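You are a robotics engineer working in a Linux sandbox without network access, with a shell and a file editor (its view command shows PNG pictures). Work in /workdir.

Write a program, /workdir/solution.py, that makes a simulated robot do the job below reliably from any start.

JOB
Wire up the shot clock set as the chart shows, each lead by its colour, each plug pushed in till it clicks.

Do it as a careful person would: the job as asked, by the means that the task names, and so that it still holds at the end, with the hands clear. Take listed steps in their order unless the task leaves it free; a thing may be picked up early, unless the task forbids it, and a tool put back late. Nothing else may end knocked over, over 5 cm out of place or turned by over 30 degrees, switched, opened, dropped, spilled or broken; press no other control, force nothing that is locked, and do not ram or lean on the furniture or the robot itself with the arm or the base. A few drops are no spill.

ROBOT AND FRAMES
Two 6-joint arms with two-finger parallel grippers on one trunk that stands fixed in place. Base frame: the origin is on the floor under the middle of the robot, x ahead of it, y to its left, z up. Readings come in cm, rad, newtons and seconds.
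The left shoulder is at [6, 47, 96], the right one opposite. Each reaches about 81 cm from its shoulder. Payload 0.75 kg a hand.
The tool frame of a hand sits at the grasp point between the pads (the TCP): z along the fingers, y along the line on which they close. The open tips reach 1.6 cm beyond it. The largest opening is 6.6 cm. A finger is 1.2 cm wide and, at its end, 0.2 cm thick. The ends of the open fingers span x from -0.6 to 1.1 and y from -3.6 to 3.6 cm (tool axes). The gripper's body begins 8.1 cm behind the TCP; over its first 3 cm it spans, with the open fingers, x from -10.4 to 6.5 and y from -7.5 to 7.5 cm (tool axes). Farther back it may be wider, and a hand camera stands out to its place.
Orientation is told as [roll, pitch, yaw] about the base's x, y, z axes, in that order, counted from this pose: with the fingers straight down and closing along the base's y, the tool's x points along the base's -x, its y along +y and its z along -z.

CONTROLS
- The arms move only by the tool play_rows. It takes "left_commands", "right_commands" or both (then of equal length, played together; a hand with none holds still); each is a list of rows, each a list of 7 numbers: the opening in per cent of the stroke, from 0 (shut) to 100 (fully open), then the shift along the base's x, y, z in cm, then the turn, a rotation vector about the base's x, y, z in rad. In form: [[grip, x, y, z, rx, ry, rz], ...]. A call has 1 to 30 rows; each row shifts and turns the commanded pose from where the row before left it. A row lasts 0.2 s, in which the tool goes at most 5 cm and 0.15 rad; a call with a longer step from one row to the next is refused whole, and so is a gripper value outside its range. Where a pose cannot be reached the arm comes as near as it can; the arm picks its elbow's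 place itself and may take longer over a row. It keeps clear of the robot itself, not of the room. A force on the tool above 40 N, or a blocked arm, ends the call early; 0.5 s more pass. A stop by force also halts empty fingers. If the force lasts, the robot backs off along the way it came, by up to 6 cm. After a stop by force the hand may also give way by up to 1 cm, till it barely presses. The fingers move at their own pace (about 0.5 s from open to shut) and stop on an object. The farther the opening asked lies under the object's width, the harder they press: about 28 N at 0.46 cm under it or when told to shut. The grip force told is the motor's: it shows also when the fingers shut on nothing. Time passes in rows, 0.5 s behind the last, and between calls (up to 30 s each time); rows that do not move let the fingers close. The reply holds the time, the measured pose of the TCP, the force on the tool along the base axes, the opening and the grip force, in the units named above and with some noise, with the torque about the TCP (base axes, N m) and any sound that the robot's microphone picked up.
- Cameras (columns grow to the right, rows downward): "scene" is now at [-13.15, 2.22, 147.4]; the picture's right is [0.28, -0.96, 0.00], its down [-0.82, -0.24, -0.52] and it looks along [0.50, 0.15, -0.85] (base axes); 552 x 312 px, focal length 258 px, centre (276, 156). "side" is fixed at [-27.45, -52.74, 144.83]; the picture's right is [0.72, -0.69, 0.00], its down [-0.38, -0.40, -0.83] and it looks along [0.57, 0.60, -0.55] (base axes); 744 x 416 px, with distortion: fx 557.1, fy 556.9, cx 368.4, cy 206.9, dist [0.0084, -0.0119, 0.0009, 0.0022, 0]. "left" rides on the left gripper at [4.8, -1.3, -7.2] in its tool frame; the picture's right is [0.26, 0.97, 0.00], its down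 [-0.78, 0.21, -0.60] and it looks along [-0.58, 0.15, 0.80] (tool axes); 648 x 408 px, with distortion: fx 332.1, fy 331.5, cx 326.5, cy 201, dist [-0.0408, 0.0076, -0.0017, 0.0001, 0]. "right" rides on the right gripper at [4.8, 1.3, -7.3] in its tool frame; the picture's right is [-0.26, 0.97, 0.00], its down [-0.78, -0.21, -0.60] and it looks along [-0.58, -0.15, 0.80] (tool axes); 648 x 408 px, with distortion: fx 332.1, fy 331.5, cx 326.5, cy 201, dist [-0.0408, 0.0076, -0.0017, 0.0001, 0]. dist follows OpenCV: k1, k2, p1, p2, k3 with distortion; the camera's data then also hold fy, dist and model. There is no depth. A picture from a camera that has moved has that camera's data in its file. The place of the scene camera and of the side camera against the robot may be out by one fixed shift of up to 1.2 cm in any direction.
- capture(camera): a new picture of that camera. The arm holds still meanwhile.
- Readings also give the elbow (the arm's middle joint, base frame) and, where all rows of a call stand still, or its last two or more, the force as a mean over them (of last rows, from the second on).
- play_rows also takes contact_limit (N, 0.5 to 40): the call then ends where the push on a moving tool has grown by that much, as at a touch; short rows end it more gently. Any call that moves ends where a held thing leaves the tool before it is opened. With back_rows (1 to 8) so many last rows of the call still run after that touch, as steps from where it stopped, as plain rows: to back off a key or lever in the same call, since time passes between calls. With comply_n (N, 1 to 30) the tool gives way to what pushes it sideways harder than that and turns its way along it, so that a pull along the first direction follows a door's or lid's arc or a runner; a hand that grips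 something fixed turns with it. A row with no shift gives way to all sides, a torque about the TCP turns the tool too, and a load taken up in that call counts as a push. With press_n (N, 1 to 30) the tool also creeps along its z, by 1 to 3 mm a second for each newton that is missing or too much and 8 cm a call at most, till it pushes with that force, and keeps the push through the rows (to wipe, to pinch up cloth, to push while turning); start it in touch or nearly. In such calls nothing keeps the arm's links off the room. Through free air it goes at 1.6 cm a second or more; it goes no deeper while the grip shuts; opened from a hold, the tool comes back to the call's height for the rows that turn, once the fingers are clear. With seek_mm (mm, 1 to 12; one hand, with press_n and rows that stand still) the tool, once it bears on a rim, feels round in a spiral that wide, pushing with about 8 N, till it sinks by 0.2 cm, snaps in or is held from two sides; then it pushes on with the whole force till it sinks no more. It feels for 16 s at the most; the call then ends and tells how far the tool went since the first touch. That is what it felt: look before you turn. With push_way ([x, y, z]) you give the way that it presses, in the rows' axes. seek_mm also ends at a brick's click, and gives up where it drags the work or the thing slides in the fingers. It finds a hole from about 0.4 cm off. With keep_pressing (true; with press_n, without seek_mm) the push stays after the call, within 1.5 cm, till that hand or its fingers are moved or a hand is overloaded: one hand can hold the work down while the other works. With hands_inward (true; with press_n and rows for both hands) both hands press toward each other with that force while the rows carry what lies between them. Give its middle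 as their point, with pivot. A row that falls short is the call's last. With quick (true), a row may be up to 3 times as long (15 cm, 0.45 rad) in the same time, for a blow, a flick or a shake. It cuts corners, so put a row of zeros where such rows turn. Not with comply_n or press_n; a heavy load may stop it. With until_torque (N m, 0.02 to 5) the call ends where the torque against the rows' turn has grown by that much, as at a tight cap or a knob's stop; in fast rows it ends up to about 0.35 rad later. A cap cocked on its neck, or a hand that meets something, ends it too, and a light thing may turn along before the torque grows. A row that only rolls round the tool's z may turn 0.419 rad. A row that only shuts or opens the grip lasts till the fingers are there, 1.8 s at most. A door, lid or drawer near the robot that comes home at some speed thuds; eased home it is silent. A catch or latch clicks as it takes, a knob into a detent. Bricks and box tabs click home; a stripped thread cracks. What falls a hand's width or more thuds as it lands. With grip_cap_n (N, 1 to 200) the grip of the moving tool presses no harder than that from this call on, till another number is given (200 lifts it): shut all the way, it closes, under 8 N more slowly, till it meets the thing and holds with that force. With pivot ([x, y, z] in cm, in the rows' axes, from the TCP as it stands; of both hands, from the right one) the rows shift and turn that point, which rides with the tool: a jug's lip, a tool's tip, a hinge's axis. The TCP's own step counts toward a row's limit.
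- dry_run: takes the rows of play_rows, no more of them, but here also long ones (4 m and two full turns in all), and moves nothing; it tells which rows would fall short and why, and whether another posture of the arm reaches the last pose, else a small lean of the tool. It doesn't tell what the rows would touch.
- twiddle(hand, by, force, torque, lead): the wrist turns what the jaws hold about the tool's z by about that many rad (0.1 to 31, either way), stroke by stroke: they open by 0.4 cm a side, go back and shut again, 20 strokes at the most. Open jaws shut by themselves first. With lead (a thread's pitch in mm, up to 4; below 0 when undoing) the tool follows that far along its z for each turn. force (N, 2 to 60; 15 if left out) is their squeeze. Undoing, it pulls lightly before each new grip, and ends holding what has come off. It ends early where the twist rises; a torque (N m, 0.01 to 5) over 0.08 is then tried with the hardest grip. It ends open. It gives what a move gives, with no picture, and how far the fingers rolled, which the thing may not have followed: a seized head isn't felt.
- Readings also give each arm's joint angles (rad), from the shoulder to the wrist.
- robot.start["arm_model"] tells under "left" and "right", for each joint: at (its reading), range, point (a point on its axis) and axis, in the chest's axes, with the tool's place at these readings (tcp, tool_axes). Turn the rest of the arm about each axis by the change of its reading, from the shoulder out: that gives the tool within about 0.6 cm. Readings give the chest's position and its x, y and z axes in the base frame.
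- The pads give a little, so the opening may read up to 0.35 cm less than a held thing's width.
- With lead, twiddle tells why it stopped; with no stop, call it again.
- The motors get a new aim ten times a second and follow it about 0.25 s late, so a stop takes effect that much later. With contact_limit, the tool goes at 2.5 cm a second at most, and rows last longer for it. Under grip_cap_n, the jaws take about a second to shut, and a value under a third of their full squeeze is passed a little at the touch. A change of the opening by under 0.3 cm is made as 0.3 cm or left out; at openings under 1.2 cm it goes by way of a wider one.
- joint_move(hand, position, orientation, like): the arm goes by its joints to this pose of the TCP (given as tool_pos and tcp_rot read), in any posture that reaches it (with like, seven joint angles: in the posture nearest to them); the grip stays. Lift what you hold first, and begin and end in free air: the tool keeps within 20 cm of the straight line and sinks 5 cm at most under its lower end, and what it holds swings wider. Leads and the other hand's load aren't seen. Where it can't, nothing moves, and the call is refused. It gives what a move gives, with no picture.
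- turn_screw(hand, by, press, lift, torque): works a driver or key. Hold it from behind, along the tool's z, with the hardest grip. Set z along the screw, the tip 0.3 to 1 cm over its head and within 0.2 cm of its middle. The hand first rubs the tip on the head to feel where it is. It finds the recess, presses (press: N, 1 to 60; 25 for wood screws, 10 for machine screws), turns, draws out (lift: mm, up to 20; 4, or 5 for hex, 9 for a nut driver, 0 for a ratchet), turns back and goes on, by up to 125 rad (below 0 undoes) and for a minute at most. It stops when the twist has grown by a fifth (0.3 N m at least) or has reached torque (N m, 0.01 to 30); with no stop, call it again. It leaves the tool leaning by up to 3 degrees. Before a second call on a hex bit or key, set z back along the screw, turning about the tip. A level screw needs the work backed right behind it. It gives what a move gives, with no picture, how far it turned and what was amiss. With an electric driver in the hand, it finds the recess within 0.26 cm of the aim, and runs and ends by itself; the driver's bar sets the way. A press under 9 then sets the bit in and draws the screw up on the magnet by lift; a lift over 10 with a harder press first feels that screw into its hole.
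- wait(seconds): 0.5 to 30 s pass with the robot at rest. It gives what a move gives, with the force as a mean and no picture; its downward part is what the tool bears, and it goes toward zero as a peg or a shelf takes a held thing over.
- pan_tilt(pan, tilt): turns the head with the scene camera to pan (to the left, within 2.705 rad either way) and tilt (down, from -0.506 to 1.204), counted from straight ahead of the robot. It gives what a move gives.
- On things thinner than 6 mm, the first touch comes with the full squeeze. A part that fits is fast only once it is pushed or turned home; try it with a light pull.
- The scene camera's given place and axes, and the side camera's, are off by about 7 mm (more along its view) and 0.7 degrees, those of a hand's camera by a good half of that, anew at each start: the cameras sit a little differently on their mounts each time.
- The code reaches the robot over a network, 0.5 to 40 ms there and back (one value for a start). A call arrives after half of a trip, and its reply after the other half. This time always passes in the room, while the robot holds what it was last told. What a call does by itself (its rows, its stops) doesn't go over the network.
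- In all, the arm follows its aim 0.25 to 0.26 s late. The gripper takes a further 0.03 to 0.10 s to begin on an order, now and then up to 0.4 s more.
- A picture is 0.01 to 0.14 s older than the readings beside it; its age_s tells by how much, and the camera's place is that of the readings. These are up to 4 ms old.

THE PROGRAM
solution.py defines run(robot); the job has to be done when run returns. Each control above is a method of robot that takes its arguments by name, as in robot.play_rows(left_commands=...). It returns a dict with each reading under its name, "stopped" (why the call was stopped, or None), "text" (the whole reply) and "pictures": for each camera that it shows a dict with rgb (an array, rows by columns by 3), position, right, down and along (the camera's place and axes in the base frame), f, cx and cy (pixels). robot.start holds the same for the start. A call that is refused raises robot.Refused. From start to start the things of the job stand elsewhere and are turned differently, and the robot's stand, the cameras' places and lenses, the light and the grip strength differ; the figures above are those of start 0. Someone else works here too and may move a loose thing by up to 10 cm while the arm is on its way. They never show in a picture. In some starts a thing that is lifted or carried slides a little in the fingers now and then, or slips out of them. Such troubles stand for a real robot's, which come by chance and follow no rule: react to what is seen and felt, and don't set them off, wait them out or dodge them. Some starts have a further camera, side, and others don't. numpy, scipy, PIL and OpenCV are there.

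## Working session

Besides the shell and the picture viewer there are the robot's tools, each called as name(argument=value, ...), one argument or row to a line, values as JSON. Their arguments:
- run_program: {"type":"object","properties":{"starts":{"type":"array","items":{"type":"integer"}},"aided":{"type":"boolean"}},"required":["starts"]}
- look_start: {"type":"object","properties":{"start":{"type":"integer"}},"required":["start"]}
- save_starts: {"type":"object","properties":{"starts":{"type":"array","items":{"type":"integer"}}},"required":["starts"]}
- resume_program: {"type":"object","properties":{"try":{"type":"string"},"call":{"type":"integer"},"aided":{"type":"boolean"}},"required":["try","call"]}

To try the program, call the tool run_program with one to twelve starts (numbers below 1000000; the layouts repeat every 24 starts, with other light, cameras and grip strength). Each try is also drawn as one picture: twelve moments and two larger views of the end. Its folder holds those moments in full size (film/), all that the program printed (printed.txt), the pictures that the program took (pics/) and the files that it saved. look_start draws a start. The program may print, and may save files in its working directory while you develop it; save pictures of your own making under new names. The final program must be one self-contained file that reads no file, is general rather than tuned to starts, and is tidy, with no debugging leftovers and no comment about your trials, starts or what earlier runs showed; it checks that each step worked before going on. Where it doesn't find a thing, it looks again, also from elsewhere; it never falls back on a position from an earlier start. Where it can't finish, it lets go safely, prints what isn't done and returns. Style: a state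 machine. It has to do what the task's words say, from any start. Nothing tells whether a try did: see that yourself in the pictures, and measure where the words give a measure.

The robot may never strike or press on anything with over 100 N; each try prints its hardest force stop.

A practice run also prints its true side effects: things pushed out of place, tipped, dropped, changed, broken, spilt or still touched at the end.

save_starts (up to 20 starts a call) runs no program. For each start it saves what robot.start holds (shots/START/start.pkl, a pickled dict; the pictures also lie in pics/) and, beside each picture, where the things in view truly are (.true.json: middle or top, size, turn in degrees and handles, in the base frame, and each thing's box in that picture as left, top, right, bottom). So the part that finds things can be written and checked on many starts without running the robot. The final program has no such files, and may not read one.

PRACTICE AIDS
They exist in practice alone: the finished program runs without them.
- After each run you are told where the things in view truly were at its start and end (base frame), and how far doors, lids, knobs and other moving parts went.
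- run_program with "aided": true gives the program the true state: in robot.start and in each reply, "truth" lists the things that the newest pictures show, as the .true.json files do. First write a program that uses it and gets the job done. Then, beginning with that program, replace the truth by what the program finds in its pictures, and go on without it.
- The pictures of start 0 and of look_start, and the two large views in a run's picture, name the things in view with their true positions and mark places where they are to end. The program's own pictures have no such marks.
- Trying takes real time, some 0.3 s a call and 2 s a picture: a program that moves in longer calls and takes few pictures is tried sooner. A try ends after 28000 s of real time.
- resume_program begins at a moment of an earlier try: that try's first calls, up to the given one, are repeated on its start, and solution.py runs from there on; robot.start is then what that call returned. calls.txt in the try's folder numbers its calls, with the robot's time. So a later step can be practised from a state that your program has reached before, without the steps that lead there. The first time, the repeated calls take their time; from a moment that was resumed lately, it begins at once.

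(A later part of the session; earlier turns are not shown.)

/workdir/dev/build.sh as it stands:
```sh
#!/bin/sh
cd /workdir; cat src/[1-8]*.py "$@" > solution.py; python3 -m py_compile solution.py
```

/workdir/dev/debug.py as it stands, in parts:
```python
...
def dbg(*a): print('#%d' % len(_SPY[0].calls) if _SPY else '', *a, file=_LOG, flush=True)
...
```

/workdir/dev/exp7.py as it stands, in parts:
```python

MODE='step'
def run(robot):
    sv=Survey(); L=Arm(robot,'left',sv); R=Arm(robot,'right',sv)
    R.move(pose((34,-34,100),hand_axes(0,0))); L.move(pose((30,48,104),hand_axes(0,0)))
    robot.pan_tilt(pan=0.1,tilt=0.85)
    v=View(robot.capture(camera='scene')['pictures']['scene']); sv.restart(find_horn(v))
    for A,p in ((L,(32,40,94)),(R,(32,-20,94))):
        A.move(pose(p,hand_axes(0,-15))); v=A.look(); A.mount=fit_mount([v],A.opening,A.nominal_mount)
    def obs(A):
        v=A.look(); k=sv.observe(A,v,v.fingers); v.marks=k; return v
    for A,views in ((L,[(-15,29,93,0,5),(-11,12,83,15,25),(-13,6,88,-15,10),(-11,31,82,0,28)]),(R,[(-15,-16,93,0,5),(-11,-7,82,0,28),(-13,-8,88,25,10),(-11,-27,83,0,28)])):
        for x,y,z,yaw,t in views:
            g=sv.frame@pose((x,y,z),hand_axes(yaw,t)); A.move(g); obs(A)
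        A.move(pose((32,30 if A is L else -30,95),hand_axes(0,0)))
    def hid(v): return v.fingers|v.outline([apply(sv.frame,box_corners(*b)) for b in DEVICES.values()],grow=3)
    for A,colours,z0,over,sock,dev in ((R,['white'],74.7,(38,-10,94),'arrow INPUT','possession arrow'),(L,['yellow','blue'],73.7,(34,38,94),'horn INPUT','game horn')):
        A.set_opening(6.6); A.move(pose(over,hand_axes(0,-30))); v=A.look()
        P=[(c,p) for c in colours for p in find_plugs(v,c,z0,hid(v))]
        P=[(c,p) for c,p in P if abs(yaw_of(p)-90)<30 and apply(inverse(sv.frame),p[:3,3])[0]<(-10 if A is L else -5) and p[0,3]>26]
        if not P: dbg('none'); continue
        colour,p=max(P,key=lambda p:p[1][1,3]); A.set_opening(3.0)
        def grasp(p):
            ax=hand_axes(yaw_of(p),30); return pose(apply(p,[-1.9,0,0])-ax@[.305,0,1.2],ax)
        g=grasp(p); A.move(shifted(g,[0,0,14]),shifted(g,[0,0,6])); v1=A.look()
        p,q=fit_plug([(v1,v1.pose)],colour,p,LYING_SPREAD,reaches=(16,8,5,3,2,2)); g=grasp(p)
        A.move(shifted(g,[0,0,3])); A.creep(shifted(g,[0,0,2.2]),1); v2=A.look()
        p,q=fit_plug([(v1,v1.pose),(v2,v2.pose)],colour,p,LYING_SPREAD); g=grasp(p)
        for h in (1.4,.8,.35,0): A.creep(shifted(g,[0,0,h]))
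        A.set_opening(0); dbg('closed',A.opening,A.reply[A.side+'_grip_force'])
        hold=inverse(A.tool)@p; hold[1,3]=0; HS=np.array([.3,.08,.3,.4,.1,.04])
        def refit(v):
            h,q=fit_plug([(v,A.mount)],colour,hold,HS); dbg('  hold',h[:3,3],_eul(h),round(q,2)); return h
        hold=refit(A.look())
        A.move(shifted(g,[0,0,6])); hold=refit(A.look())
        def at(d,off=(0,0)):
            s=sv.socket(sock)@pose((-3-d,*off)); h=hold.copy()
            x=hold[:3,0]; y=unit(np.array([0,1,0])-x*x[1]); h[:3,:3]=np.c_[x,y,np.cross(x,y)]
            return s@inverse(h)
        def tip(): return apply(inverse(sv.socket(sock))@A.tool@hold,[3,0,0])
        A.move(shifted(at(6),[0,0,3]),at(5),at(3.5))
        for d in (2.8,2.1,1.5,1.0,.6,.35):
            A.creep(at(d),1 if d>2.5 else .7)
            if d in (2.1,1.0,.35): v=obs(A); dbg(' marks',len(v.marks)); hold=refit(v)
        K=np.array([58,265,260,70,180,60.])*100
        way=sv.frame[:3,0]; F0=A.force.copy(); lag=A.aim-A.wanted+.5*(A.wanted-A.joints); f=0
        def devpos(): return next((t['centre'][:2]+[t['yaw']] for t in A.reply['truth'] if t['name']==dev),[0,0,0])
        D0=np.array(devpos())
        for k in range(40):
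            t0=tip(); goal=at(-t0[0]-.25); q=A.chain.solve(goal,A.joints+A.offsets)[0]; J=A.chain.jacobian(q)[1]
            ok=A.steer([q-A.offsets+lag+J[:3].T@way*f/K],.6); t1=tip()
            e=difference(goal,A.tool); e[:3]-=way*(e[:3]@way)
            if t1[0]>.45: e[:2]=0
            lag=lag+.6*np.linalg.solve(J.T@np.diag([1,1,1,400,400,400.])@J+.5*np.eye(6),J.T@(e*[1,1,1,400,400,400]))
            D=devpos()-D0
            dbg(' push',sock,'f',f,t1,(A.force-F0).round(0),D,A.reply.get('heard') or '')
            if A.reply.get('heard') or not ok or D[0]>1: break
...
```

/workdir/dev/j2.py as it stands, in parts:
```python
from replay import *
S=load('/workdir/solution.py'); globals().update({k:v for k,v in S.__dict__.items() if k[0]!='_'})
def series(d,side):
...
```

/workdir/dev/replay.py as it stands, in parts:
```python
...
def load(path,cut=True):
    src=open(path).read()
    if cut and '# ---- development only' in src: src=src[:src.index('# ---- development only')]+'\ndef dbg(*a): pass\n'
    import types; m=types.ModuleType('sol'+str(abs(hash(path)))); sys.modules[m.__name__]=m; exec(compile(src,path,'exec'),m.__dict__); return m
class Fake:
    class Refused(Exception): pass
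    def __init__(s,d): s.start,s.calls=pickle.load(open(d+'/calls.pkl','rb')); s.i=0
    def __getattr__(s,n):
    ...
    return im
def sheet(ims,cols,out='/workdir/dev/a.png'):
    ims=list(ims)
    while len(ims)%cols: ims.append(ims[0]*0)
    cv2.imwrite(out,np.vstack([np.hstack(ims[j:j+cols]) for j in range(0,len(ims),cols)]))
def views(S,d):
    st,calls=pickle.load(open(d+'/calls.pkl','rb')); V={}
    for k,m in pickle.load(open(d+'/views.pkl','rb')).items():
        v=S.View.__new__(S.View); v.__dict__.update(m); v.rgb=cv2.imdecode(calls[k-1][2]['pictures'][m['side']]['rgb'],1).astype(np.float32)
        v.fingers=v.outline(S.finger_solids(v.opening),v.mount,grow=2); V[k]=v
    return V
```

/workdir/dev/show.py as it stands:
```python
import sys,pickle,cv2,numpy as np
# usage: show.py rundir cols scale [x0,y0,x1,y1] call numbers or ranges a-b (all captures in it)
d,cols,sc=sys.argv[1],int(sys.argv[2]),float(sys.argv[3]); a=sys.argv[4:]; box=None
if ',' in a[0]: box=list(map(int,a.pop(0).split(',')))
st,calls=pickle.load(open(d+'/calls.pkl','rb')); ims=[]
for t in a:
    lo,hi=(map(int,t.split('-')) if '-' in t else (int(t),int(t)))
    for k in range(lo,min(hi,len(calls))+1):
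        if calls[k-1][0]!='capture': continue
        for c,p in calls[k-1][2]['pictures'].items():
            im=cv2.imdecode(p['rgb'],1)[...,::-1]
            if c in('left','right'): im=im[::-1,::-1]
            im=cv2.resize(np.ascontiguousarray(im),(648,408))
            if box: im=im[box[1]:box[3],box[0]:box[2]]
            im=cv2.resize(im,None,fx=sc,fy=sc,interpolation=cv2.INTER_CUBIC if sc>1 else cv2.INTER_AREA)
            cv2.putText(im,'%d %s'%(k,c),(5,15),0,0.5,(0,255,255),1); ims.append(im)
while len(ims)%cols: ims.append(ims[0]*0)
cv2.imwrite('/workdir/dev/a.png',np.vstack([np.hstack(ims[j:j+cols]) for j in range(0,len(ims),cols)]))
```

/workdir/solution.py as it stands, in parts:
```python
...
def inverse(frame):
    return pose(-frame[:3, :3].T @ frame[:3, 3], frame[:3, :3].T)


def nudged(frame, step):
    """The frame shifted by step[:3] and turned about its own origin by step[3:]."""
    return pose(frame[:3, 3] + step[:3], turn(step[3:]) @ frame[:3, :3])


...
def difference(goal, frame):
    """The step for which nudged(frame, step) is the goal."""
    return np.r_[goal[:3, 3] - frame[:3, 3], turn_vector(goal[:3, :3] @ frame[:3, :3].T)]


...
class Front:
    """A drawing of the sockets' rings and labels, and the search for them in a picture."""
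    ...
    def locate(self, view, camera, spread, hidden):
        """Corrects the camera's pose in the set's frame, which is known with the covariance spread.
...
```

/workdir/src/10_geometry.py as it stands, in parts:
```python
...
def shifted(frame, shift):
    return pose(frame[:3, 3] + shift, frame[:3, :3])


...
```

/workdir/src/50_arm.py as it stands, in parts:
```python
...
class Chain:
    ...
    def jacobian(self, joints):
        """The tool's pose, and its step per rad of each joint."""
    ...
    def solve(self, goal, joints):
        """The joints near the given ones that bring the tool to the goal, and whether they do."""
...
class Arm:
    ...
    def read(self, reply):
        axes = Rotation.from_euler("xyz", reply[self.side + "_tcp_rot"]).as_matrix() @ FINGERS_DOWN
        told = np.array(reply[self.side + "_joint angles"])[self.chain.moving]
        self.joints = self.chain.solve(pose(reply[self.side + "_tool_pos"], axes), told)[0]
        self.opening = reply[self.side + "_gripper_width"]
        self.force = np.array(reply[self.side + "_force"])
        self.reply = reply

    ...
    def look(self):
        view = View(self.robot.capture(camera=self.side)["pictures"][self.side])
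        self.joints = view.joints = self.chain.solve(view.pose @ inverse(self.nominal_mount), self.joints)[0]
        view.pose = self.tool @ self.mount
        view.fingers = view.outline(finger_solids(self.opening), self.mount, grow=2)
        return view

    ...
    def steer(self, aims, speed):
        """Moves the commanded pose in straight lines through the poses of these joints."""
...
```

```bash
cd /workdir && for s in 3 1 5 7 9; do echo == $s; grep -E "push|none|closed" runs/014_start$s/log.txt | sed 's/ push//; s/INPUT//; s/  */ /g' | awk '{ if ($0 ~ /\[ ?-0\.[0-9]+ .*\] \[.*\] \[/ && 0) next; print}' | cut -c1-100; done
```

```text
== 3
#40 closed 1.32 32.8
#54 arrow f 0 [-0.16 -0.02 -0.01] [-1. 0. -1.] [0. 0. 0.] 
#55 arrow f 0 [0.2 0.07 0.05] [-1. 0. -2.] [0. 0. 0.] 
#56 arrow f 0 [0.56 0.01 0.04] [-2. -0. -1.] [0. 0. 0.] 
#57 arrow f 0 [0.89 0.02 0.03] [-2. -0. -0.] [0. 0. 0.] 
#58 arrow f 0 [ 1.04 0.04 -0.02] [-5. 0. 2.] [0. 0. 0.] 
#59 arrow f 0 [ 1.15 0.06 -0.05] [-6. -2. 4.] [0. 0. 0.] 
#60 arrow f 0 [ 1.19 0.05 -0.08] [-10. -3. 3.] [0. 0. 0.] 
#61 arrow f 1.5 [ 1.26 0.06 -0.04] [-2. 4. 3.] [0.1 0. 0. ] 
#62 arrow f 3.0 [ 1.27 0.06 -0.05] [-11. -2. 4.] [0.1 0. 0. ] 
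#63 arrow f 4.5 [ 1.4 0.05 -0.08] [-7. 2. 2.] [0.1 0. 0. ] 
#64 arrow f 4.5 [ 1.4 0.05 -0.08] [-7. 2. 0.] [0.1 0. 0. ] 
#65 arrow f 6.0 [ 1.5 0.05 -0.01] [-6. 1. -3.] [0.1 0. 0. ] 
#66 arrow f 7.5 [1.7 0.02 0.02] [-7. 3. -4.] [0.1 0. 0. ] 
#67 arrow f 7.5 [1.81 0.02 0.02] [-10. 1. -3.] [0.1 0. 0. ] 
#68 arrow f 7.5 [1.99 0.01 0. ] [-12. -0. -0.] [0.1 0. 0. ] 
#69 arrow f 7.5 [2.04 0.01 0. ] [-13. -1. 1.] [0.1 0. 0. ] 
#70 arrow f 9.0 [2.06 0.01 0.01] [-15. -1. 0.] [0.1 0. 0. ] 
#71 arrow f 10.5 [ 2.2 -0.01 0.02] [-10. 3. 1.] [0.1 0. 0. ] 
#72 arrow f 10.5 [ 2.26 -0.01 0.03] [-14. 0. 1.] [0.1 0. 0. ] 
#73 arrow f 12.0 [2.32 0.01 0.02] [-13. 2. 0.] [0.2 0. 0. ] 
#74 arrow f 13.5 [2.44 0. 0.02] [-15. 0. -2.] [0.2 0. 0. ] 
#75 arrow f 13.5 [2.64 0.03 0.02] [-16. 0. -3.] [0.2 0. 0. ] 
#76 arrow f 13.5 [2.87 0.01 0.03] [-15. -1. -2.] [0.2 0. 0. ] 
#77 arrow f 13.5 [ 3.13 -0.01 0.02] [-17. 0. -0.] [0.2 0. 0. ] snap
#88 none
== 1
#40 closed 1.34 25.5
#54 arrow f 0 [-0.2 0.09 0.01] [ 0. -1. -1.] [0. 0. 0.] 
#55 arrow f 0 [ 0.07 -0.01 0.01] [-0. -1. -1.] [0. 0. 0.] 
#56 arrow f 0 [ 0.08 -0.01 -0.01] [-6. -2. 4.] [0. 0. 0.] 
#57 arrow f 1.5 [ 0.08 -0. -0.08] [-7. -3. 2.] [0. 0. 0.] 
#58 arrow f 3.0 [ 0.49 -0.02 0.05] [-2. 0. -3.] [0. 0. 0.] 
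#59 arrow f 1.5 [ 0.77 -0.03 0.07] [-1. 0. -2.] [0. 0. 0.] 
#60 arrow f 1.5 [ 0.98 -0.01 0.02] [-3. -0. 0.] [0. 0. 0.] 
#61 arrow f 1.5 [ 1.12 0.01 -0. ] [-6. -2. 3.] [0. 0. 0.] 
#62 arrow f 1.5 [ 1.16 0. -0.04] [-10. -3. 4.] [0. 0. 0.] 
#63 arrow f 3.0 [ 1.23 0. -0.06] [-9. -0. 5.] [0. 0. 0.] 
#64 arrow f 4.5 [ 1.33 0.04 -0.05] [-10. -1. 2.] [0. 0. 0.] 
#65 arrow f 4.5 [ 1.5 0.03 -0.05] [-9. -1. 3.] [0. 0. 0.] 
#66 arrow f 4.5 [ 1.52 0.02 -0.05] [-11. -1. 2.] [0. 0. 0.] 
#67 arrow f 6.0 [ 1.65 -0. -0. ] [-8. 1. 3.] [0. 0. 0.] 
#68 arrow f 6.0 [1.79 0.02 0.02] [-10. 0. 1.] [0.1 0. 0. ] 
#69 arrow f 6.0 [ 1.91 -0.01 -0.01] [-11. -2. 2.] [0.1 0. 0. ] 
#70 arrow f 6.0 [ 1.97 -0.01 -0.01] [-12. 0. 5.] [0.1 0. 0. ] 
#71 arrow f 7.5 [ 1.99 0. -0.01] [-13. 0. 4.] [0.1 0. 0. ] 
#72 arrow f 9.0 [ 2.02 0. -0.02] [-13. -0. 3.] [0.1 0. 0. ] 
#73 arrow f 10.5 [ 2.04 -0.01 -0.04] [-17. -1. 6.] [0.1 0. 0. ] 
#74 arrow f 12.0 [ 2.31 -0.01 0.07] [-11. 3. 2.] [0.2 0. 0. ] 
#75 arrow f 12.0 [ 2.56 -0. 0.03] [-14. 0. -0.] [0.2 0. 0. ] 
#76 arrow f 12.0 [ 2.88 -0. 0.05] [-12. -0. -2.] [0.3 0. 0. ] 
#77 arrow f 10.5 [ 3.07 -0.03 0.07] [-12. 0. 0.] [0.3 0. 0. ] 
#78 arrow f 10.5 [ 3.28 -0.02 0.02] [-16. -1. 2.] [0.3 0. 0. ] snap
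#100 closed 1.34 26.1
#114 horn f 0 [-0.17 -0.08 -0.05] [-1. 1. 1.] [0. 0. 0.] 
#115 horn f 0 [-0.04 -0.02 -0.01] [0. 0. 0.] [0. 0. 0.] 
#116 horn f 0 [ 0.06 0.04 -0.05] [0. 0. 1.] [0. 0. 0.] 
#117 horn f 0 [0.2 0.13 0.01] [-0. 0. 0.] [0. 0. 0.] 
#118 horn f 0 [ 0.3 0.02 -0.01] [-1. 2. 1.] [0. 0. 0.] 
#119 horn f 0 [ 0.31 0.03 -0.02] [-4. 2. 2.] [0. 0. 0.] 
#120 horn f 1.5 [0.59 0.01 0.07] [ 1. -1. 2.] [0.1 0. 0. ] 
#121 horn f 1.5 [0.87 0.01 0.06] [-0. -0. 0.] [0.1 0. 0. ] 
#122 horn f 1.5 [ 1.14 -0.02 -0. ] [-2. 1. 3.] [0.1 0. 0. ] 
#123 horn f 1.5 [ 1.22 -0.02 -0.04] [-8. 2. 5.] [0.1 0. 0. ] 
#124 horn f 3.0 [ 1.26 -0.02 -0.06] [-9. 2. 4.] [0.1 0. 0. ] 
#125 horn f 4.5 [ 1.42 -0.03 -0.06] [-4. -2. 2.] [0.1 0. 0. ] 
#126 horn f 4.5 [ 1.46 -0.02 -0.06] [-8. -0. 4.] [0.1 0. 0. ] 
#127 horn f 6.0 [ 1.58 -0. -0.04] [-6. 0. 3.] [0.1 0. 0. ] 
#128 horn f 6.0 [ 1.62 -0.02 -0.05] [-7. -0. -1.] [0.1 0. 0. ] 
#129 horn f 7.5 [ 1.72 -0.01 -0.05] [-6. 1. 2.] [0.1 0. 0. ] 
#130 horn f 7.5 [ 1.73 -0.01 -0.05] [-7. 0. -1.] [0.1 0. 0. ] 
#131 horn f 9.0 [1.97 0.01 0.02] [-5. -1. 0.] [0.1 0. 0. ] 
#132 horn f 9.0 [2.04 0.03 0.01] [-9. 1. -1.] [0.1 0. 0. ] 
#133 horn f 10.5 [2.08 0.02 0.01] [-9. -1. -0.] [0.2 0. 0. ] 
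#134 horn f 12.0 [2.15 0.01 0.01] [-16. 2. 3.] [0.2 0. 0. ] 
#135 horn f 13.5 [2.24 0.01 0.03] [-13. 0. 3.] [0.3 0. 0. ] 
#136 horn f 15.0 [2.5 0.09 0.11] [-15. 2. 2.] [ 0.5 0.1 -1. ] 
#137 horn f 15.0 [3.16 0.34 0.24] [-10. 2. 1.] [ 1.2 0.2 -1. ] 
== 5
#40 closed 1.32 33.3
#54 arrow f 0 [-0.16 -0.08 -0.07] [-2. -0. 2.] [0. 0. 0.] 
#55 arrow f 0 [-0.14 -0.03 -0.07] [-4. -1. 3.] [0. 0. 0.] 
#56 arrow f 1.5 [-0.12 0.01 -0.14] [-4. 1. 2.] [0. 0. 0.] 
#57 arrow f 3.0 [0.18 0.06 0.1 ] [ 4. 4. -2.] [0. 0. 0.] 
#58 arrow f 1.5 [0.44 0.09 0.07] [0. 0. 0.] [0. 0. 0.] 
#59 arrow f 1.5 [0.73 0.09 0.08] [ 0. 0. -0.] [0. 0. 0.] 
#60 arrow f 1.5 [0.85 0.06 0.06] [-3. -1. 3.] [0. 0. 0.] 
#61 arrow f 1.5 [0.94 0.1 0.05] [-5. -1. 6.] [0. 0. 0.] 
#62 arrow f 3.0 [ 1.03 0.12 -0.06] [-6. 1. 6.] [0.1 0. 0. ] 
#63 arrow f 4.5 [ 1.04 0.11 -0.05] [-8. 1. 8.] [0.1 0. 0. ] 
#64 arrow f 6.0 [ 1.05 0.12 -0.07] [-11. -0. 5.] [0.1 0. 0. ] 
#65 arrow f 7.5 [ 1.07 0.13 -0.06] [-13. 0. 5.] [0.1 0. 0. ] 
#66 arrow f 9.0 [ 1.19 0.15 -0.03] [-6. 4. 2.] [0.2 0. 0. ] 
#67 arrow f 9.0 [ 1.22 0.16 -0.04] [-12. 0. 4.] [0.2 0. 0. ] 
#68 arrow f 10.5 [ 1.24 0.16 -0.04] [-13. 0. 5.] [0.3 0. 0. ] 
#69 arrow f 12.0 [ 1.26 0.16 -0.03] [-14. -2. 2.] [0.3 0. 0. ] 
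#70 arrow f 13.5 [1.77 0.1 0.26] [-7. 2. -3.] [0.3 0. 0. ] 
#71 arrow f 12.0 [2.08 0.07 0.22] [-16. -1. 5.] [0.3 0. 0. ] 
#72 arrow f 10.5 [2.12 0.1 0.12] [-17. -1. 9.] [0.3 0. 0. ] 
#73 arrow f 12.0 [2.15 0.13 0.08] [-20. -1. 9.] [0.3 0. 0. ] 
#74 arrow f 13.5 [2.21 0.14 0.01] [-25. -4. 11.] [0.3 0. 0. ] 
#75 arrow f 15.0 [ 2.99 -0.19 0.13] [-9. -0. 1.] [ 1.1 -0.2 1. ] 
#97 closed 1.32 32.6
#111 horn f 0 [-0.02 -0.05 -0. ] [-1. 2. -2.] [0. 0. 0.] 
#112 horn f 0 [ 0.13 -0.11 -0.06] [-3. 2. -1.] [0. 0. 0.] 
#113 horn f 0 [ 0.16 -0.12 -0.05] [-7. 3. 1.] [0. 0. 0.] 
#114 horn f 1.5 [ 0.16 -0.12 -0.05] [-7. 2. 1.] [0. 0. 0.] 
#115 horn f 3.0 [ 0.4 -0.02 0.09] [-1. -1. -3.] [0. 0. 0.] 
#116 horn f 3.0 [ 0.63 -0.02 0.09] [-2. -1. -2.] [0. 0. 0.] 
#117 horn f 3.0 [ 0.81 -0.02 0.1 ] [-2. 0. -2.] [0. 0. 0.] 
#118 horn f 3.0 [ 1.08 -0.02 0.07] [-4. -0. -1.] [0. 0. 0.] 
#119 horn f 3.0 [ 1.23 -0.05 0.03] [-6. 1. 1.] [0. 0. 0.] 
#120 horn f 3.0 [ 1.51 -0.03 0.03] [-3. 1. 0.] [0. 0. 0.] 
#121 horn f 3.0 [ 1.74 -0.04 0.04] [-4. 1. -1.] [0. 0. 0.] 
#122 horn f 3.0 [ 1.9 -0.05 0.03] [-7. 1. 2.] [0. 0. 0.] 
#123 horn f 3.0 [ 1.99 -0.06 -0.07] [-12. 3. 5.] [0. 0. 0.] 
#124 horn f 4.5 [ 2.04 -0.06 -0.09] [-12. 0. 8.] [0.1 0. 0. ] 
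#125 horn f 6.0 [ 2.05 -0.05 -0.08] [-14. 2. 5.] [0.1 0. 0. ] 
#126 horn f 7.5 [ 2.09 -0.05 -0.08] [-14. 1. 4.] [0.1 0. 0. ] 
#127 horn f 9.0 [ 2.14 -0.06 -0.06] [-11. -2. 4.] [0.2 0. 0. ] 
#128 horn f 10.5 [ 2.28 -0.04 -0.04] [-10. -2. 2.] [0.3 0. 0. ] 
#129 horn f 10.5 [ 2.31 -0.02 -0.02] [-13. -0. 0.] [0.3 0. 0. ] 
#130 horn f 12.0 [ 2.38 -0.04 -0.03] [-18. 2. 2.] [0.3 0. 0. ] 
#131 horn f 13.5 [ 2.6 -0.04 -0.01] [-15. 0. -1.] [0.3 0. 0. ] 
#132 horn f 13.5 [ 2.82 -0.03 -0.01] [-13. 0. -1.] [0.3 0. 0. ] 
#133 horn f 13.5 [ 2.98 -0.02 0. ] [-15. -0. -1.] [0.3 0. 0. ] 
#134 horn f 13.5 [ 3.24 -0.01 -0.01] [-14. 0. -1.] [0.4 0. 0. ] 
#135 horn f 13.5 [3.5 0.05 0.04] [-8. -1. -2.] [ 0.4 0.1 -1. ] snap
== 7
#40 closed 1.32 28.4
#54 arrow f 0 [-0.04 0.1 0.08] [-2. -1. -2.] [0. 0. 0.] 
#55 arrow f 0 [0.15 0.07 0.03] [-2. 0. 1.] [0. 0. 0.] 
#56 arrow f 0 [ 0.18 0.11 -0.02] [-6. -1. 4.] [0. 0. 0.] 
#57 arrow f 1.5 [ 0.57 0.03 -0.02] [-1. 2. -0.] [0. 0. 0.] 
#58 arrow f 0 [ 0.83 0.05 -0.04] [-2. -1. -1.] [0. 0. 0.] 
#59 arrow f 0 [ 1.05 0.02 -0.04] [-2. -0. 0.] [0. 0. 0.] 
#60 arrow f 0 [ 1.15 0.04 -0.04] [-5. -3. 1.] [0. 0. 0.] 
#61 arrow f 0 [ 1.18 0.03 -0.04] [-6. -3. 0.] [0. 0. 0.] 
#62 arrow f 1.5 [ 1.22 0.05 -0.07] [-7. -2. 2.] [0. 0. 0.] 
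#63 arrow f 3.0 [ 1.23 0.06 -0.07] [-7. -1. 0.] [0. 0. 0.] 
#64 arrow f 4.5 [1.54 0.04 0.07] [ 2. 6. -3.] [0. 0. 0.] 
#65 arrow f 3.0 [1.61 0.04 0.02] [-7. -0. 3.] [0. 0. 0.] 
#66 arrow f 4.5 [1.71 0.03 0.05] [-8. -1. 1.] [0. 0. 0.] 
#67 arrow f 6.0 [1.8 0.03 0.03] [-9. -0. 0.] [0.1 0. 0. ] 
#68 arrow f 7.5 [2.03 0.02 0.05] [-9. -0. 3.] [0.1 0. 0. ] 
#69 arrow f 7.5 [2.05 0.02 0.04] [-16. -4. 4.] [0.1 0. 0. ] 
#70 arrow f 9.0 [ 2.09 -0.01 0.03] [-17. -3. 4.] [0.1 0. 0. ] 
#71 arrow f 10.5 [ 2.12 -0.01 0.01] [-16. -0. 4.] [0.1 0. 0. ] 
#72 arrow f 12.0 [ 2.18 -0.01 0. ] [-16. 0. 7.] [0.1 0.1 0. ] 
#73 arrow f 13.5 [ 2.21 -0.01 -0.01] [-23. -3. 8.] [0.1 0.1 0. ] 
#74 arrow f 15.0 [2.32 0.02 0.01] [-26. -4. 7.] [0.2 0.1 0. ] 
#75 arrow f 15.0 [2.38 0.01 0. ] [-24. -5. 7.] [0.3 0.1 0. ] 
#76 arrow f 16.5 [2.87 0.01 0.09] [-17. 1. 2.] [0.4 0.1 0. ] 
#77 arrow f 15.0 [3.5 0.01 0.09] [-16. 0. 1.] [0.4 0.1 0. ] snap
#99 closed 1.34 28.0
#113 horn f 0 [-0.44 -0.01 0.01] [-1. -1. 1.] [0. 0. 0.] 
#114 horn f 1.5 [-0.16 0.09 0.08] [-1. 1. 4.] [0. 0. 0.] 
#115 horn f 1.5 [ 0.24 -0.08 0.1 ] [-1. -1. 4.] [0. 0. 0.] 
#116 horn f 0 [ 0.57 -0.09 0.04] [-2. 0. 3.] [0. 0. 0.] 
#117 horn f 0 [ 0.8 -0.09 -0. ] [-2. -0. 4.] [0. 0. 0.] 
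#118 horn f 0 [ 0.93 -0.08 -0.02] [-4. 0. 4.] [0. 0. 0.] 
#119 horn f 0 [ 0.97 -0.07 -0.03] [-5. -0. 8.] [0. 0. 0.] 
#120 horn f 1.5 [ 1. -0.09 -0.04] [-5. 1. 6.] [0. 0. 0.] 
#121 horn f 3.0 [ 1.11 -0.07 -0.07] [-10. 1. 9.] [0. 0. 0.] 
#122 horn f 3.0 [ 1.17 -0.08 -0.1 ] [-9. -0. 7.] [0. 0. 0.] 
#123 horn f 4.5 [ 1.21 -0.09 -0.12] [-8. -1. 4.] [0. 0. 0.] 
#124 horn f 6.0 [ 1.26 -0.09 -0.09] [-7. -1. 3.] [0. 0. 0.] 
#125 horn f 7.5 [ 1.31 -0.1 -0.07] [-9. -0. 4.] [0.1 0. 0. ] 
#126 horn f 9.0 [ 1.34 -0.08 -0.04] [-9. -1. 2.] [0.1 0. 0. ] 
#127 horn f 10.5 [ 1.61 -0.08 0.12] [-6. -3. -0.] [0.1 0. 0. ] 
#128 horn f 10.5 [ 1.85 -0.07 0.2 ] [-9. -2. 2.] [0.1 0. 0. ] 
#129 horn f 10.5 [ 2.03 -0.05 0.15] [-16. -1. 8.] [0.1 0. 0. ] 
#130 horn f 10.5 [ 2.11 -0.05 0.07] [-21. 1. 11.] [0.1 0. 0. ] 
#131 horn f 12.0 [ 2.16 -0.06 0.04] [-21. 0. 12.] [0.1 0. 0. ] 
#132 horn f 13.5 [ 2.25 -0.06 -0.01] [-23. 1. 16.] [0.2 0. 0. ] 
#133 horn f 15.0 [ 2.38 -0.06 0.01] [-21. -1. 10.] [0.4 0. 0. ] 
#134 horn f 15.0 [3.11 0.31 0.17] [-7. -2. 2.] [ 1.1 0.3 -2. ] 
== 9
#40 closed 1.36 26.0
#54 arrow f 0 [-0.16 0.01 -0.05] [ 1. 1. -0.] [0. 0. 0.] 
#55 arrow f 0 [ 0.07 0.01 -0.06] [-1. -2. 2.] [0. 0. 0.] 
#56 arrow f 0 [ 0.08 0.05 -0.09] [-4. -2. 6.] [0. 0. 0.] 
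#57 arrow f 1.5 [ 0.09 0.06 -0.09] [-4. 0. 3.] [0. 0. 0.] 
#58 arrow f 3.0 [ 0.14 0.06 -0.07] [-5. 2. 4.] [0. 0. 0.] 
#59 arrow f 4.5 [ 0.16 0.07 -0.08] [-5. 3. 0.] [0. 0. 0.] 
#60 arrow f 6.0 [ 0.63 -0.04 0.08] [ 2. 5. -2.] [0. 0. 0.] 
#61 arrow f 4.5 [ 1.05 -0.05 0.26] [-1. 2. 2.] [0. 0. 0.] 
#62 arrow f 3.0 [ 1.23 -0.01 0.12] [-3. -0. 3.] [0. 0. 0.] 
#63 arrow f 3.0 [ 1.58 -0.01 0.12] [-2. -0. 4.] [0. 0. 0.] 
#64 arrow f 1.5 [1.76 0.01 0.09] [-5. -2. 5.] [0. 0. 0.] 
#65 arrow f 1.5 [1.77 0.03 0.01] [-9. -2. 9.] [0. 0. 0.] 
#66 arrow f 3.0 [ 1.8 0.04 -0.03] [-12. 1. 12.] [0.1 0. 0. ] 
#67 arrow f 4.5 [ 1.85 0.05 -0. ] [-11. 2. 14.] [0.1 0. 0. ] 
#68 arrow f 6.0 [ 1.86 0.05 -0. ] [-15. 1. 13.] [0.1 0. 0. ] 
#69 arrow f 7.5 [ 1.89 0.07 -0.02] [-15. 0. 11.] [0.1 0. 0. ] 
#70 arrow f 9.0 [ 1.91 0.08 -0.03] [-15. 1. 13.] [0.1 0. 0. ] 
#71 arrow f 10.5 [ 1.92 0.08 -0.02] [-17. 0. 12.] [0.2 0. 0. ] 
#72 arrow f 12.0 [2.11 0.08 0.01] [-15. 3. 9.] [0.3 0. 0. ] 
#73 arrow f 12.0 [2.13 0.09 0.01] [-16. 3. 6.] [0.3 0. 0. ] 
#74 arrow f 13.5 [ 2.31 0.1 -0.02] [-19. -1. 6.] [0.3 0. 0. ] 
#75 arrow f 13.5 [ 2.41 0.05 -0.02] [-19. 0. 10.] [0.4 0. 0. ] 
#76 arrow f 13.5 [ 2.43 0.06 -0.01] [-21. -1. 11.] [0.4 0. 0. ] 
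#77 arrow f 15.0 [ 2.54 0.09 -0.03] [-21. -1. 6.] [ 0.5 0. -1. ] 
#78 arrow f 15.0 [ 3.63 -0.64 0.12] [-6. 3. -0.] [ 1.5 -0.5 2. ] 
#100 closed 1.36 25.6
#114 horn f 0 [ 0. -0.08 -0.06] [-0. -0. -1.] [0. 0. 0.] 
#115 horn f 0 [0.28 0.02 0.03] [-1. -2. -2.] [0. 0. 0.] 
#116 horn f 0 [ 0.57 0.07 -0.01] [-1. -1. -2.] [0. 0. 0.] 
#117 horn f 0 [ 0.82 0.07 -0.02] [-2. 0. -2.] [0. 0. 0.] 
#118 horn f 0 [ 1.03 0.08 -0.03] [-3. -0. -1.] [0. 0. 0.] 
#119 horn f 0 [ 1.13 0.1 -0.05] [-7. 1. 2.] [0. 0. 0.] 
#120 horn f 1.5 [ 1.17 0.09 -0.07] [-6. -0. 2.] [0. 0. 0.] 
#121 horn f 3.0 [ 1.37 0.12 -0.04] [-5. -1. 2.] [0.1 0. 0. ] 
#122 horn f 3.0 [ 1.49 0.09 -0.07] [-7. 0. 2.] [0.1 0. 0. ] 
#123 horn f 3.0 [ 1.51 0.1 -0.07] [-8. 0. -2.] [0.1 0. 0. ] 
#124 horn f 4.5 [ 1.59 0.1 -0.06] [-7. -0. -2.] [0.1 0. 0. ] 
#125 horn f 6.0 [ 1.73 0.1 -0.03] [-6. -1. -1.] [0.1 0. 0. ] 
#126 horn f 6.0 [ 1.85 0.12 -0.05] [-10. 0. -2.] [0.1 0. 0. ] 
#127 horn f 6.0 [ 1.9 0.12 -0.06] [-12. 1. -2.] [0.1 0. 0. ] 
#128 horn f 7.5 [ 1.95 0.12 -0.06] [-12. 1. 0.] [0.1 0. 0. ] 
#129 horn f 9.0 [ 1.97 0.13 -0.06] [-10. -2. -1.] [0.1 0. 0. ] 
#130 horn f 10.5 [ 2.09 0.22 -0.04] [-12. -0. -1.] [ 0.2 0. -1. ] 
#131 horn f 10.5 [ 2.12 0.22 -0.03] [-14. 0. -4.] [ 0.2 0. -1. ] 
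#132 horn f 12.0 [ 2.12 0.24 -0.04] [-12. 0. -2.] [ 0.2 0. -1. ] 
#133 horn f 13.5 [2.26 0.24 0.05] [-14. 1. -4.] [ 0.4 0. -1. ] 
#134 horn f 13.5 [2.96 0.45 0.47] [-6. -1. -2.] [ 1.1 0.1 -2. ] 
```

```bash
cd /workdir && cat > dev/flex.py <<'EOF'
import sys; sys.path.insert(0,'/workdir/dev')
from replay import *
d=sys.argv[1]; S=load(d+'/solution.py'); V=views(S,d); F=S.Front()
st,calls=pickle.load(open(d+'/calls.pkl','rb'))
for k in map(int,sys.argv[2:]):
    v=V[k]; cam=S.inverse(v.frame)@v.pose
    r=F.locate(v,cam,np.diag(np.repeat([0.3,0.03],3)**2),v.fingers)
    if r is None: print(k,'none'); continue
    step,cov,m=r; c2=S.nudged(cam,step); t1=cam@S.inverse(v.mount); t2=c2@S.inverse(v.mount)
    e=S.difference(t2,t1)
    print(k,len(m),'tool shift',e[:3],'deg',np.degrees(e[3:]),'sd',np.degrees(np.sqrt(np.diag(cov)[3:])),'force',calls[k-2][2].get(v.side+'_force'))
EOF
python3 dev/flex.py runs/009_start3 47 50 53 58 63 68 73 78 83 133 136 139 144 149 154 159 164; python3 dev/show.py runs/009_start3 3 0.8 53 63 78 139 154 164
```

```text
47 11 tool shift [0.01 0.01 0.03] deg [-0.01  0.17  0.  ] sd [0.03 0.5  0.06] force [-6.3, -9.2, 3.3]
50 11 tool shift [-0.02 -0.02  0.  ] deg [0.   0.02 0.01] sd [0.04 0.95 0.07] force [-6.4, -9.9, 3.4]
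53 11 tool shift [-0.01 -0.01  0.  ] deg [ 0.    0.01 -0.  ] sd [0.04 0.97 0.07] force [-7.7, -8.3, 3.8]
58 12 tool shift [0.03 0.01 0.02] deg [-0.02  0.26 -0.02] sd [0.04 0.45 0.06] force [-9.0, -10.0, 2.8]
63 12 tool shift [-0.01  0.01  0.03] deg [-0.03  0.25 -0.02] sd [0.04 0.43 0.06] force [-9.4, -5.7, 6.9]
68 12 tool shift [-0.05 -0.02  0.04] deg [-0.05  0.16 -0.04] sd [0.04 0.36 0.06] force [-18.4, -13.1, 6.9]
73 9 tool shift [-0.1   0.03  0.01] deg [-0.  -0.2 -0. ] sd [0.08 0.56 0.11] force [-19.8, -11.1, 5.8]
78 8 tool shift [-0.13  0.01  0.05] deg [-0.02 -0.23 -0.01] sd [0.08 0.53 0.11] force [-20.3, -12.1, 8.0]
83 5 tool shift [-0.35  0.2   0.05] deg [-0.44  0.16  0.28] sd [0.08 0.56 0.11] force [-24.0, -10.5, 7.8]
133 6 tool shift [-0.04 -0.02  0.04] deg [0.09 0.01 0.18] sd [0.18 0.82 0.4 ] force [-7.1, 5.1, 4.8]
136 6 tool shift [-0.   -0.02  0.01] deg [0.04 0.   0.06] sd [0.2  0.92 0.45] force [-8.3, 4.5, 3.9]
139 7 tool shift [-0.01 -0.03  0.02] deg [ 0.04 -0.06  0.04] sd [0.09 0.94 0.16] force [-7.8, 4.7, 4.0]
144 10 tool shift [-0.07 -0.02  0.04] deg [0.08 0.08 0.1 ] sd [0.08 0.56 0.14] force [-12.2, 6.1, 7.4]
149 11 tool shift [-0.07 -0.04  0.03] deg [0.08 0.15 0.15] sd [0.07 0.52 0.12] force [-10.3, 5.5, 7.2]
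154 11 tool shift [-0.1  -0.08  0.02] deg [0.06 0.17 0.12] sd [0.07 0.5  0.11] force [-18.4, 7.0, 9.0]
159 11 tool shift [-0.16 -0.09  0.04] deg [0.07 0.2  0.15] sd [0.07 0.47 0.1 ] force [-16.9, 2.6, 11.1]
164 12 tool shift [-0.26 -0.28  0.06] deg [0.26 0.13 0.34] sd [0.08 0.35 0.11] force [-22.9, 4.9, 4.8]
```

View /workdir/dev/a.png

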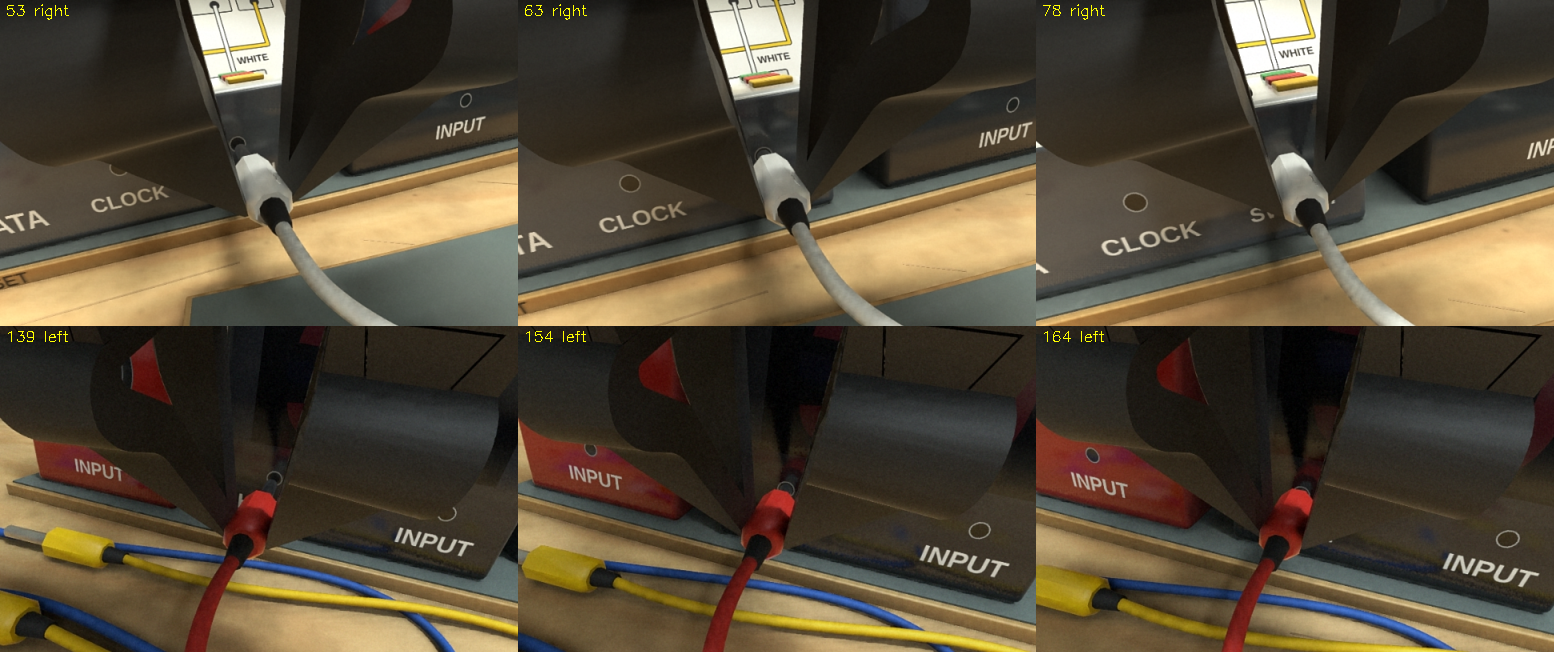

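```bash
cd /workdir && python3 - <<'EOF'
s=open('dev/exp7.py').read()
a=s.index("        for k in range(40):"); b=s.index("        refit(A.look())\n        A.steer([A.joints")
new='''        def aim(d,f,up=0.0):
            q=A.chain.solve(shifted(at(-d),[0,0,up]),A.joints+A.offsets)[0]; J=A.chain.jacobian(q)[1]
            return q-A.offsets+lag+J[:3].T@way*f/K
        def rep(t):
            dbg(' push',sock,t,tip(),(A.force-F0).round(0),devpos()-D0,A.reply.get('heard') or ''); return A.reply.get('heard')
        for k in range(8):
            d=tip()[0]
            if d>.4: break
            A.steer([aim(min(d+.4,.7) if k<2 else d+.15,(0,1.5,4,6,8,8,8,8)[k],.04)],.6); rep('dock')
        else: dbg('no dock')
        for F in FORCES:
            A.steer([aim(tip()[0],F),aim(3.05,F)],SPEED)
            if rep(F): break
            A.steer([aim(tip()[0],0)],5); rep('relax')
'''
s=s[:a]+new+s[b:]
s=s.replace("MODE='step'","FORCES=(15,18); SPEED=4.9")
s=s.replace("(38,-10,94),'arrow INPUT','possession arrow')","(38,-10,94),*RS)").replace("(34,38,94),'horn INPUT','game horn')","(34,38,94),*LS)")
s=s.replace("def run(robot):","RS=('arrow INPUT','possession arrow'); LS=('horn INPUT','game horn')\ndef run(robot):")
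open('dev/exp8.py','w').write(s)
EOF
dev/build.sh dev/exp8.py dev/debug.py; cat > dev/pushes.sh <<'EOF'
#!/bin/sh
for d in /workdir/runs/$1_start*; do echo == $d; grep -E "push|none|dock|STOP" $d/log.txt | sed 's/ push//; s/INPUT//; s/  */ /g' | cut -c1-110; done
EOF
chmod +x dev/pushes.sh
```

```text
(no output)
```

run_program(
  starts=[1,5,7,9],
  aided=true,
)

```text
start 1: the program ran to its end; ended at 115 s after 107 calls; force stops 0; side effects: none; picture: runs/015_start1/film.png
truly, at the start (base frame, cm): blue lead middle [34.8, 27.3, 73.4]; blue plug middle [39.4, 43.6, 73.7], turned -48.0 degrees; blue plug middle [43.1, 42.1, 73.7], turned -115.0 degrees; red lead middle [36.9, 17.4, 73.5]; red plug middle [31.1, 33.0, 73.7], turned -167.0 degrees; red plug middle [34.8, 34.4, 74.2], turned 129.0 degrees; yellow lead middle [41.0, 16.2, 73.5]; yellow plug middle [40.5, 33.0, 73.7], turned 83.0 degrees; yellow plug middle [44.5, 32.8, 73.7], turned 101.0 degrees; white lead middle [36.9, -24.3, 74.3]; white plug middle [38.3, -9.1, 74.8], turned 8.0 degrees; hand switch middle [31.4, -10.1, 75.3], turned -82.0 degrees; game horn middle [57.1, 32.3, 79.8], turned -92.0 degrees; shot clock middle [56.5, 16.4, 80.8], turned -92.0 degrees; game console middle [55.8, -7.1, 77.3], turned -92.0 degrees; hand switch board middle [36.5, -21.5, 73.5], turned -82.0 degrees
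truly, at the end (base frame, cm): blue lead middle [37.9, 27.3, 74.0]; blue plug middle [53.2, 33.0, 77.6], turned 86.0 degrees; blue plug middle [43.1, 42.1, 73.7], turned -143.0 degrees; red lead middle [36.7, 17.1, 73.4]; red plug middle [29.5, 32.5, 73.7], turned -155.0 degrees; red plug middle [34.0, 33.8, 73.7], turned -69.0 degrees; yellow lead middle [40.9, 16.1, 73.5]; yellow plug middle [40.6, 32.9, 73.7], turned 174.0 degrees; yellow plug middle [44.5, 32.8, 73.7], turned 101.0 degrees; white lead middle [37.7, -27.5, 75.3]; white plug middle [49.8, -30.5, 77.6], turned -92.0 degrees; hand switch board middle [36.5, -21.5, 73.5], turned -82.0 degrees; possession arrow middle [54.8, -30.7, 79.8], turned -92.0 degrees; hand switch middle [31.4, -10.1, 75.3], turned -82.0 degrees; game horn middle [59.1, 32.7, 79.8], turned -94.0 degrees; shot clock middle [56.5, 16.4, 80.8], turned -92.0 degrees

start 5: the program ran to its end; ended at 112 s after 104 calls; force stops 0; side effects: none; picture: runs/015_start5/film.png
truly, at the start (base frame, cm): blue lead middle [45.5, 25.8, 73.4]; blue plug middle [42.0, 42.3, 73.7], turned -174.0 degrees; blue plug middle [46.0, 42.9, 73.7], turned 179.0 degrees; red lead middle [32.2, 17.1, 73.4]; red plug middle [34.5, 33.6, 73.7], turned 1.0 degrees; red plug middle [38.5, 33.0, 73.7], turned 5.0 degrees; yellow lead middle [45.5, 15.7, 73.4]; yellow plug middle [45.0, 32.5, 73.7], turned 121.0 degrees; yellow plug middle [48.9, 32.3, 73.7], turned 174.0 degrees; white lead middle [40.4, -25.1, 74.3]; white plug middle [45.8, -10.8, 74.8], turned -7.0 degrees; hand switch middle [38.9, -9.9, 75.3], turned -97.0 degrees; hand switch board middle [40.8, -22.3, 73.5], turned -97.0 degrees; game horn middle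 [58.1, 32.6, 79.8], turned -89.0 degrees; game console middle [58.9, -6.9, 77.3], turned -89.0 degrees; shot clock middle [58.3, 16.6, 80.8], turned -89.0 degrees
truly, at the end (base frame, cm): blue lead middle [45.8, 25.2, 74.1]; blue plug middle [53.2, 32.7, 77.6], turned -109.0 degrees; blue plug middle [46.0, 42.9, 73.7], turned -172.0 degrees; red lead middle [32.2, 17.1, 73.4]; red plug middle [34.5, 33.6, 73.7], turned 1.0 degrees; red plug middle [38.5, 33.0, 73.7], turned 5.0 degrees; yellow lead middle [45.5, 15.7, 73.4]; yellow plug middle [45.0, 32.5, 73.7], turned 176.0 degrees; yellow plug middle [48.9, 32.3, 73.7], turned 176.0 degrees; white lead middle [40.8, -28.5, 75.1]; white plug middle [54.1, -30.5, 77.6], turned -89.0 degrees; hand switch board middle [40.8, -22.3, 73.5], turned -97.0 degrees; hand switch middle [38.9, -9.9, 75.3], turned -97.0 degrees; game horn middle [58.2, 32.7, 79.8], turned -90.0 degrees; possession arrow middle [59.1, -30.4, 79.8], turned -89.0 degrees; shot clock middle [58.3, 16.6, 80.8], turned -89.0 degrees

start 7: the program ran to its end; ended at 109 s after 102 calls; force stops 0; side effects: none; picture: runs/015_start7/film.png
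truly, at the start (base frame, cm): blue lead middle [24.8, 20.1, 73.4]; blue plug middle [24.5, 36.8, 73.7], turned 9.0 degrees; blue plug middle [28.5, 36.8, 73.7], turned 13.0 degrees; red lead middle [33.2, 15.0, 73.4]; red plug middle [32.7, 31.8, 73.7], turned 10.0 degrees; red plug middle [36.7, 31.8, 73.7], turned 16.0 degrees; yellow lead middle [41.2, 21.0, 73.5]; yellow plug middle [40.3, 37.7, 73.7], turned 37.0 degrees; yellow plug middle [44.3, 37.8, 73.7], turned 170.0 degrees; white lead middle [36.4, -23.7, 74.3]; white plug middle [40.2, -8.9, 74.8], turned -1.0 degrees; hand switch middle [33.2, -8.8, 75.3], turned -91.0 degrees; game horn middle [52.8, 40.3, 79.8], turned -87.0 degrees; shot clock middle [53.6, 24.3, 80.8], turned -87.0 degrees; hand switch board middle [36.4, -20.8, 73.5], turned -91.0 degrees; game console middle [55.1, 0.8, 77.3], turned -87.0 degrees
truly, at the end (base frame, cm): blue lead middle [29.0, 29.3, 74.3]; blue plug middle [23.1, 42.8, 73.7], turned 168.0 degrees; blue plug middle [48.0, 40.0, 77.6], turned -22.0 degrees; red lead middle [33.2, 15.1, 73.4]; red plug middle [32.7, 31.8, 73.7], turned -179.0 degrees; red plug middle [36.7, 31.8, 73.7], turned 179.0 degrees; yellow lead middle [41.2, 21.0, 73.5]; yellow plug middle [40.3, 37.7, 73.7], turned 37.0 degrees; yellow plug middle [44.3, 37.8, 73.7], turned 170.0 degrees; white lead middle [36.4, -26.0, 74.9]; white plug middle [51.2, -23.0, 77.6], turned -86.0 degrees; hand switch board middle [36.4, -20.8, 73.5], turned -91.0 degrees; shot clock middle [53.7, 24.3, 80.8], turned -87.0 degrees; game horn middle [53.0, 40.3, 79.8], turned -87.0 degrees; hand switch middle [33.2, -8.8, 75.3], turned -91.0 degrees; possession arrow middle [56.2, -22.7, 79.8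], turned -86.0 degrees

start 9: the program ran to its end; ended at 120 s after 108 calls; force stops 0; side effects: none; picture: runs/015_start9/film.png
truly, at the start (base frame, cm): blue lead middle [29.1, 19.3, 73.3]; blue plug middle [25.5, 35.6, 73.7], turned 156.0 degrees; blue plug middle [29.4, 36.3, 73.7], turned 138.0 degrees; red lead middle [34.0, 15.5, 73.5]; red plug middle [33.3, 32.3, 73.7], turned -28.0 degrees; red plug middle [37.4, 32.3, 73.7], turned 18.0 degrees; yellow lead middle [42.7, 18.7, 73.4]; yellow plug middle [40.8, 35.4, 73.7], turned 14.0 degrees; yellow plug middle [44.8, 35.7, 73.7], turned 11.0 degrees; white lead middle [37.5, -26.3, 74.3]; white plug middle [39.9, -11.2, 74.8], turned 4.0 degrees; hand switch middle [32.9, -11.7, 75.3], turned -86.0 degrees; game console middle [55.1, -3.1, 77.3], turned -92.0 degrees; shot clock set board middle [55.4, 3.4, 73.5], turned -92.0 degrees; hand switch board middle [37.3, -23.4, 73.5], turned -86.0 degrees; shot clock middle [55.8, 20.4, 80.8], turned -92.0 degrees
truly, at the end (base frame, cm): blue lead middle [32.7, 24.9, 74.3]; blue plug middle [25.8, 36.0, 73.7], turned 167.0 degrees; blue plug middle [52.1, 36.6, 77.7], turned 168.0 degrees; red lead middle [35.6, 16.1, 73.5]; red plug middle [34.0, 32.8, 73.7], turned -155.0 degrees; red plug middle [37.4, 32.3, 73.7], turned 179.0 degrees; yellow lead middle [42.7, 18.7, 73.4]; yellow plug middle [40.8, 35.4, 73.7], turned 14.0 degrees; yellow plug middle [44.8, 35.7, 73.7], turned 11.0 degrees; white lead middle [37.1, -28.3, 74.9]; white plug middle [49.0, -26.5, 77.6], turned -92.0 degrees; hand switch board middle [37.3, -23.4, 73.5], turned -86.0 degrees; hand switch middle [32.9, -11.7, 75.3], turned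 -86.0 degrees; possession arrow middle [54.0, -26.6, 79.8], turned -92.0 degrees; shot clock middle [55.9, 20.4, 80.8], turned -92.0 degrees; game horn middle [57.9, 36.4, 79.8], turned -92.0 degrees
```

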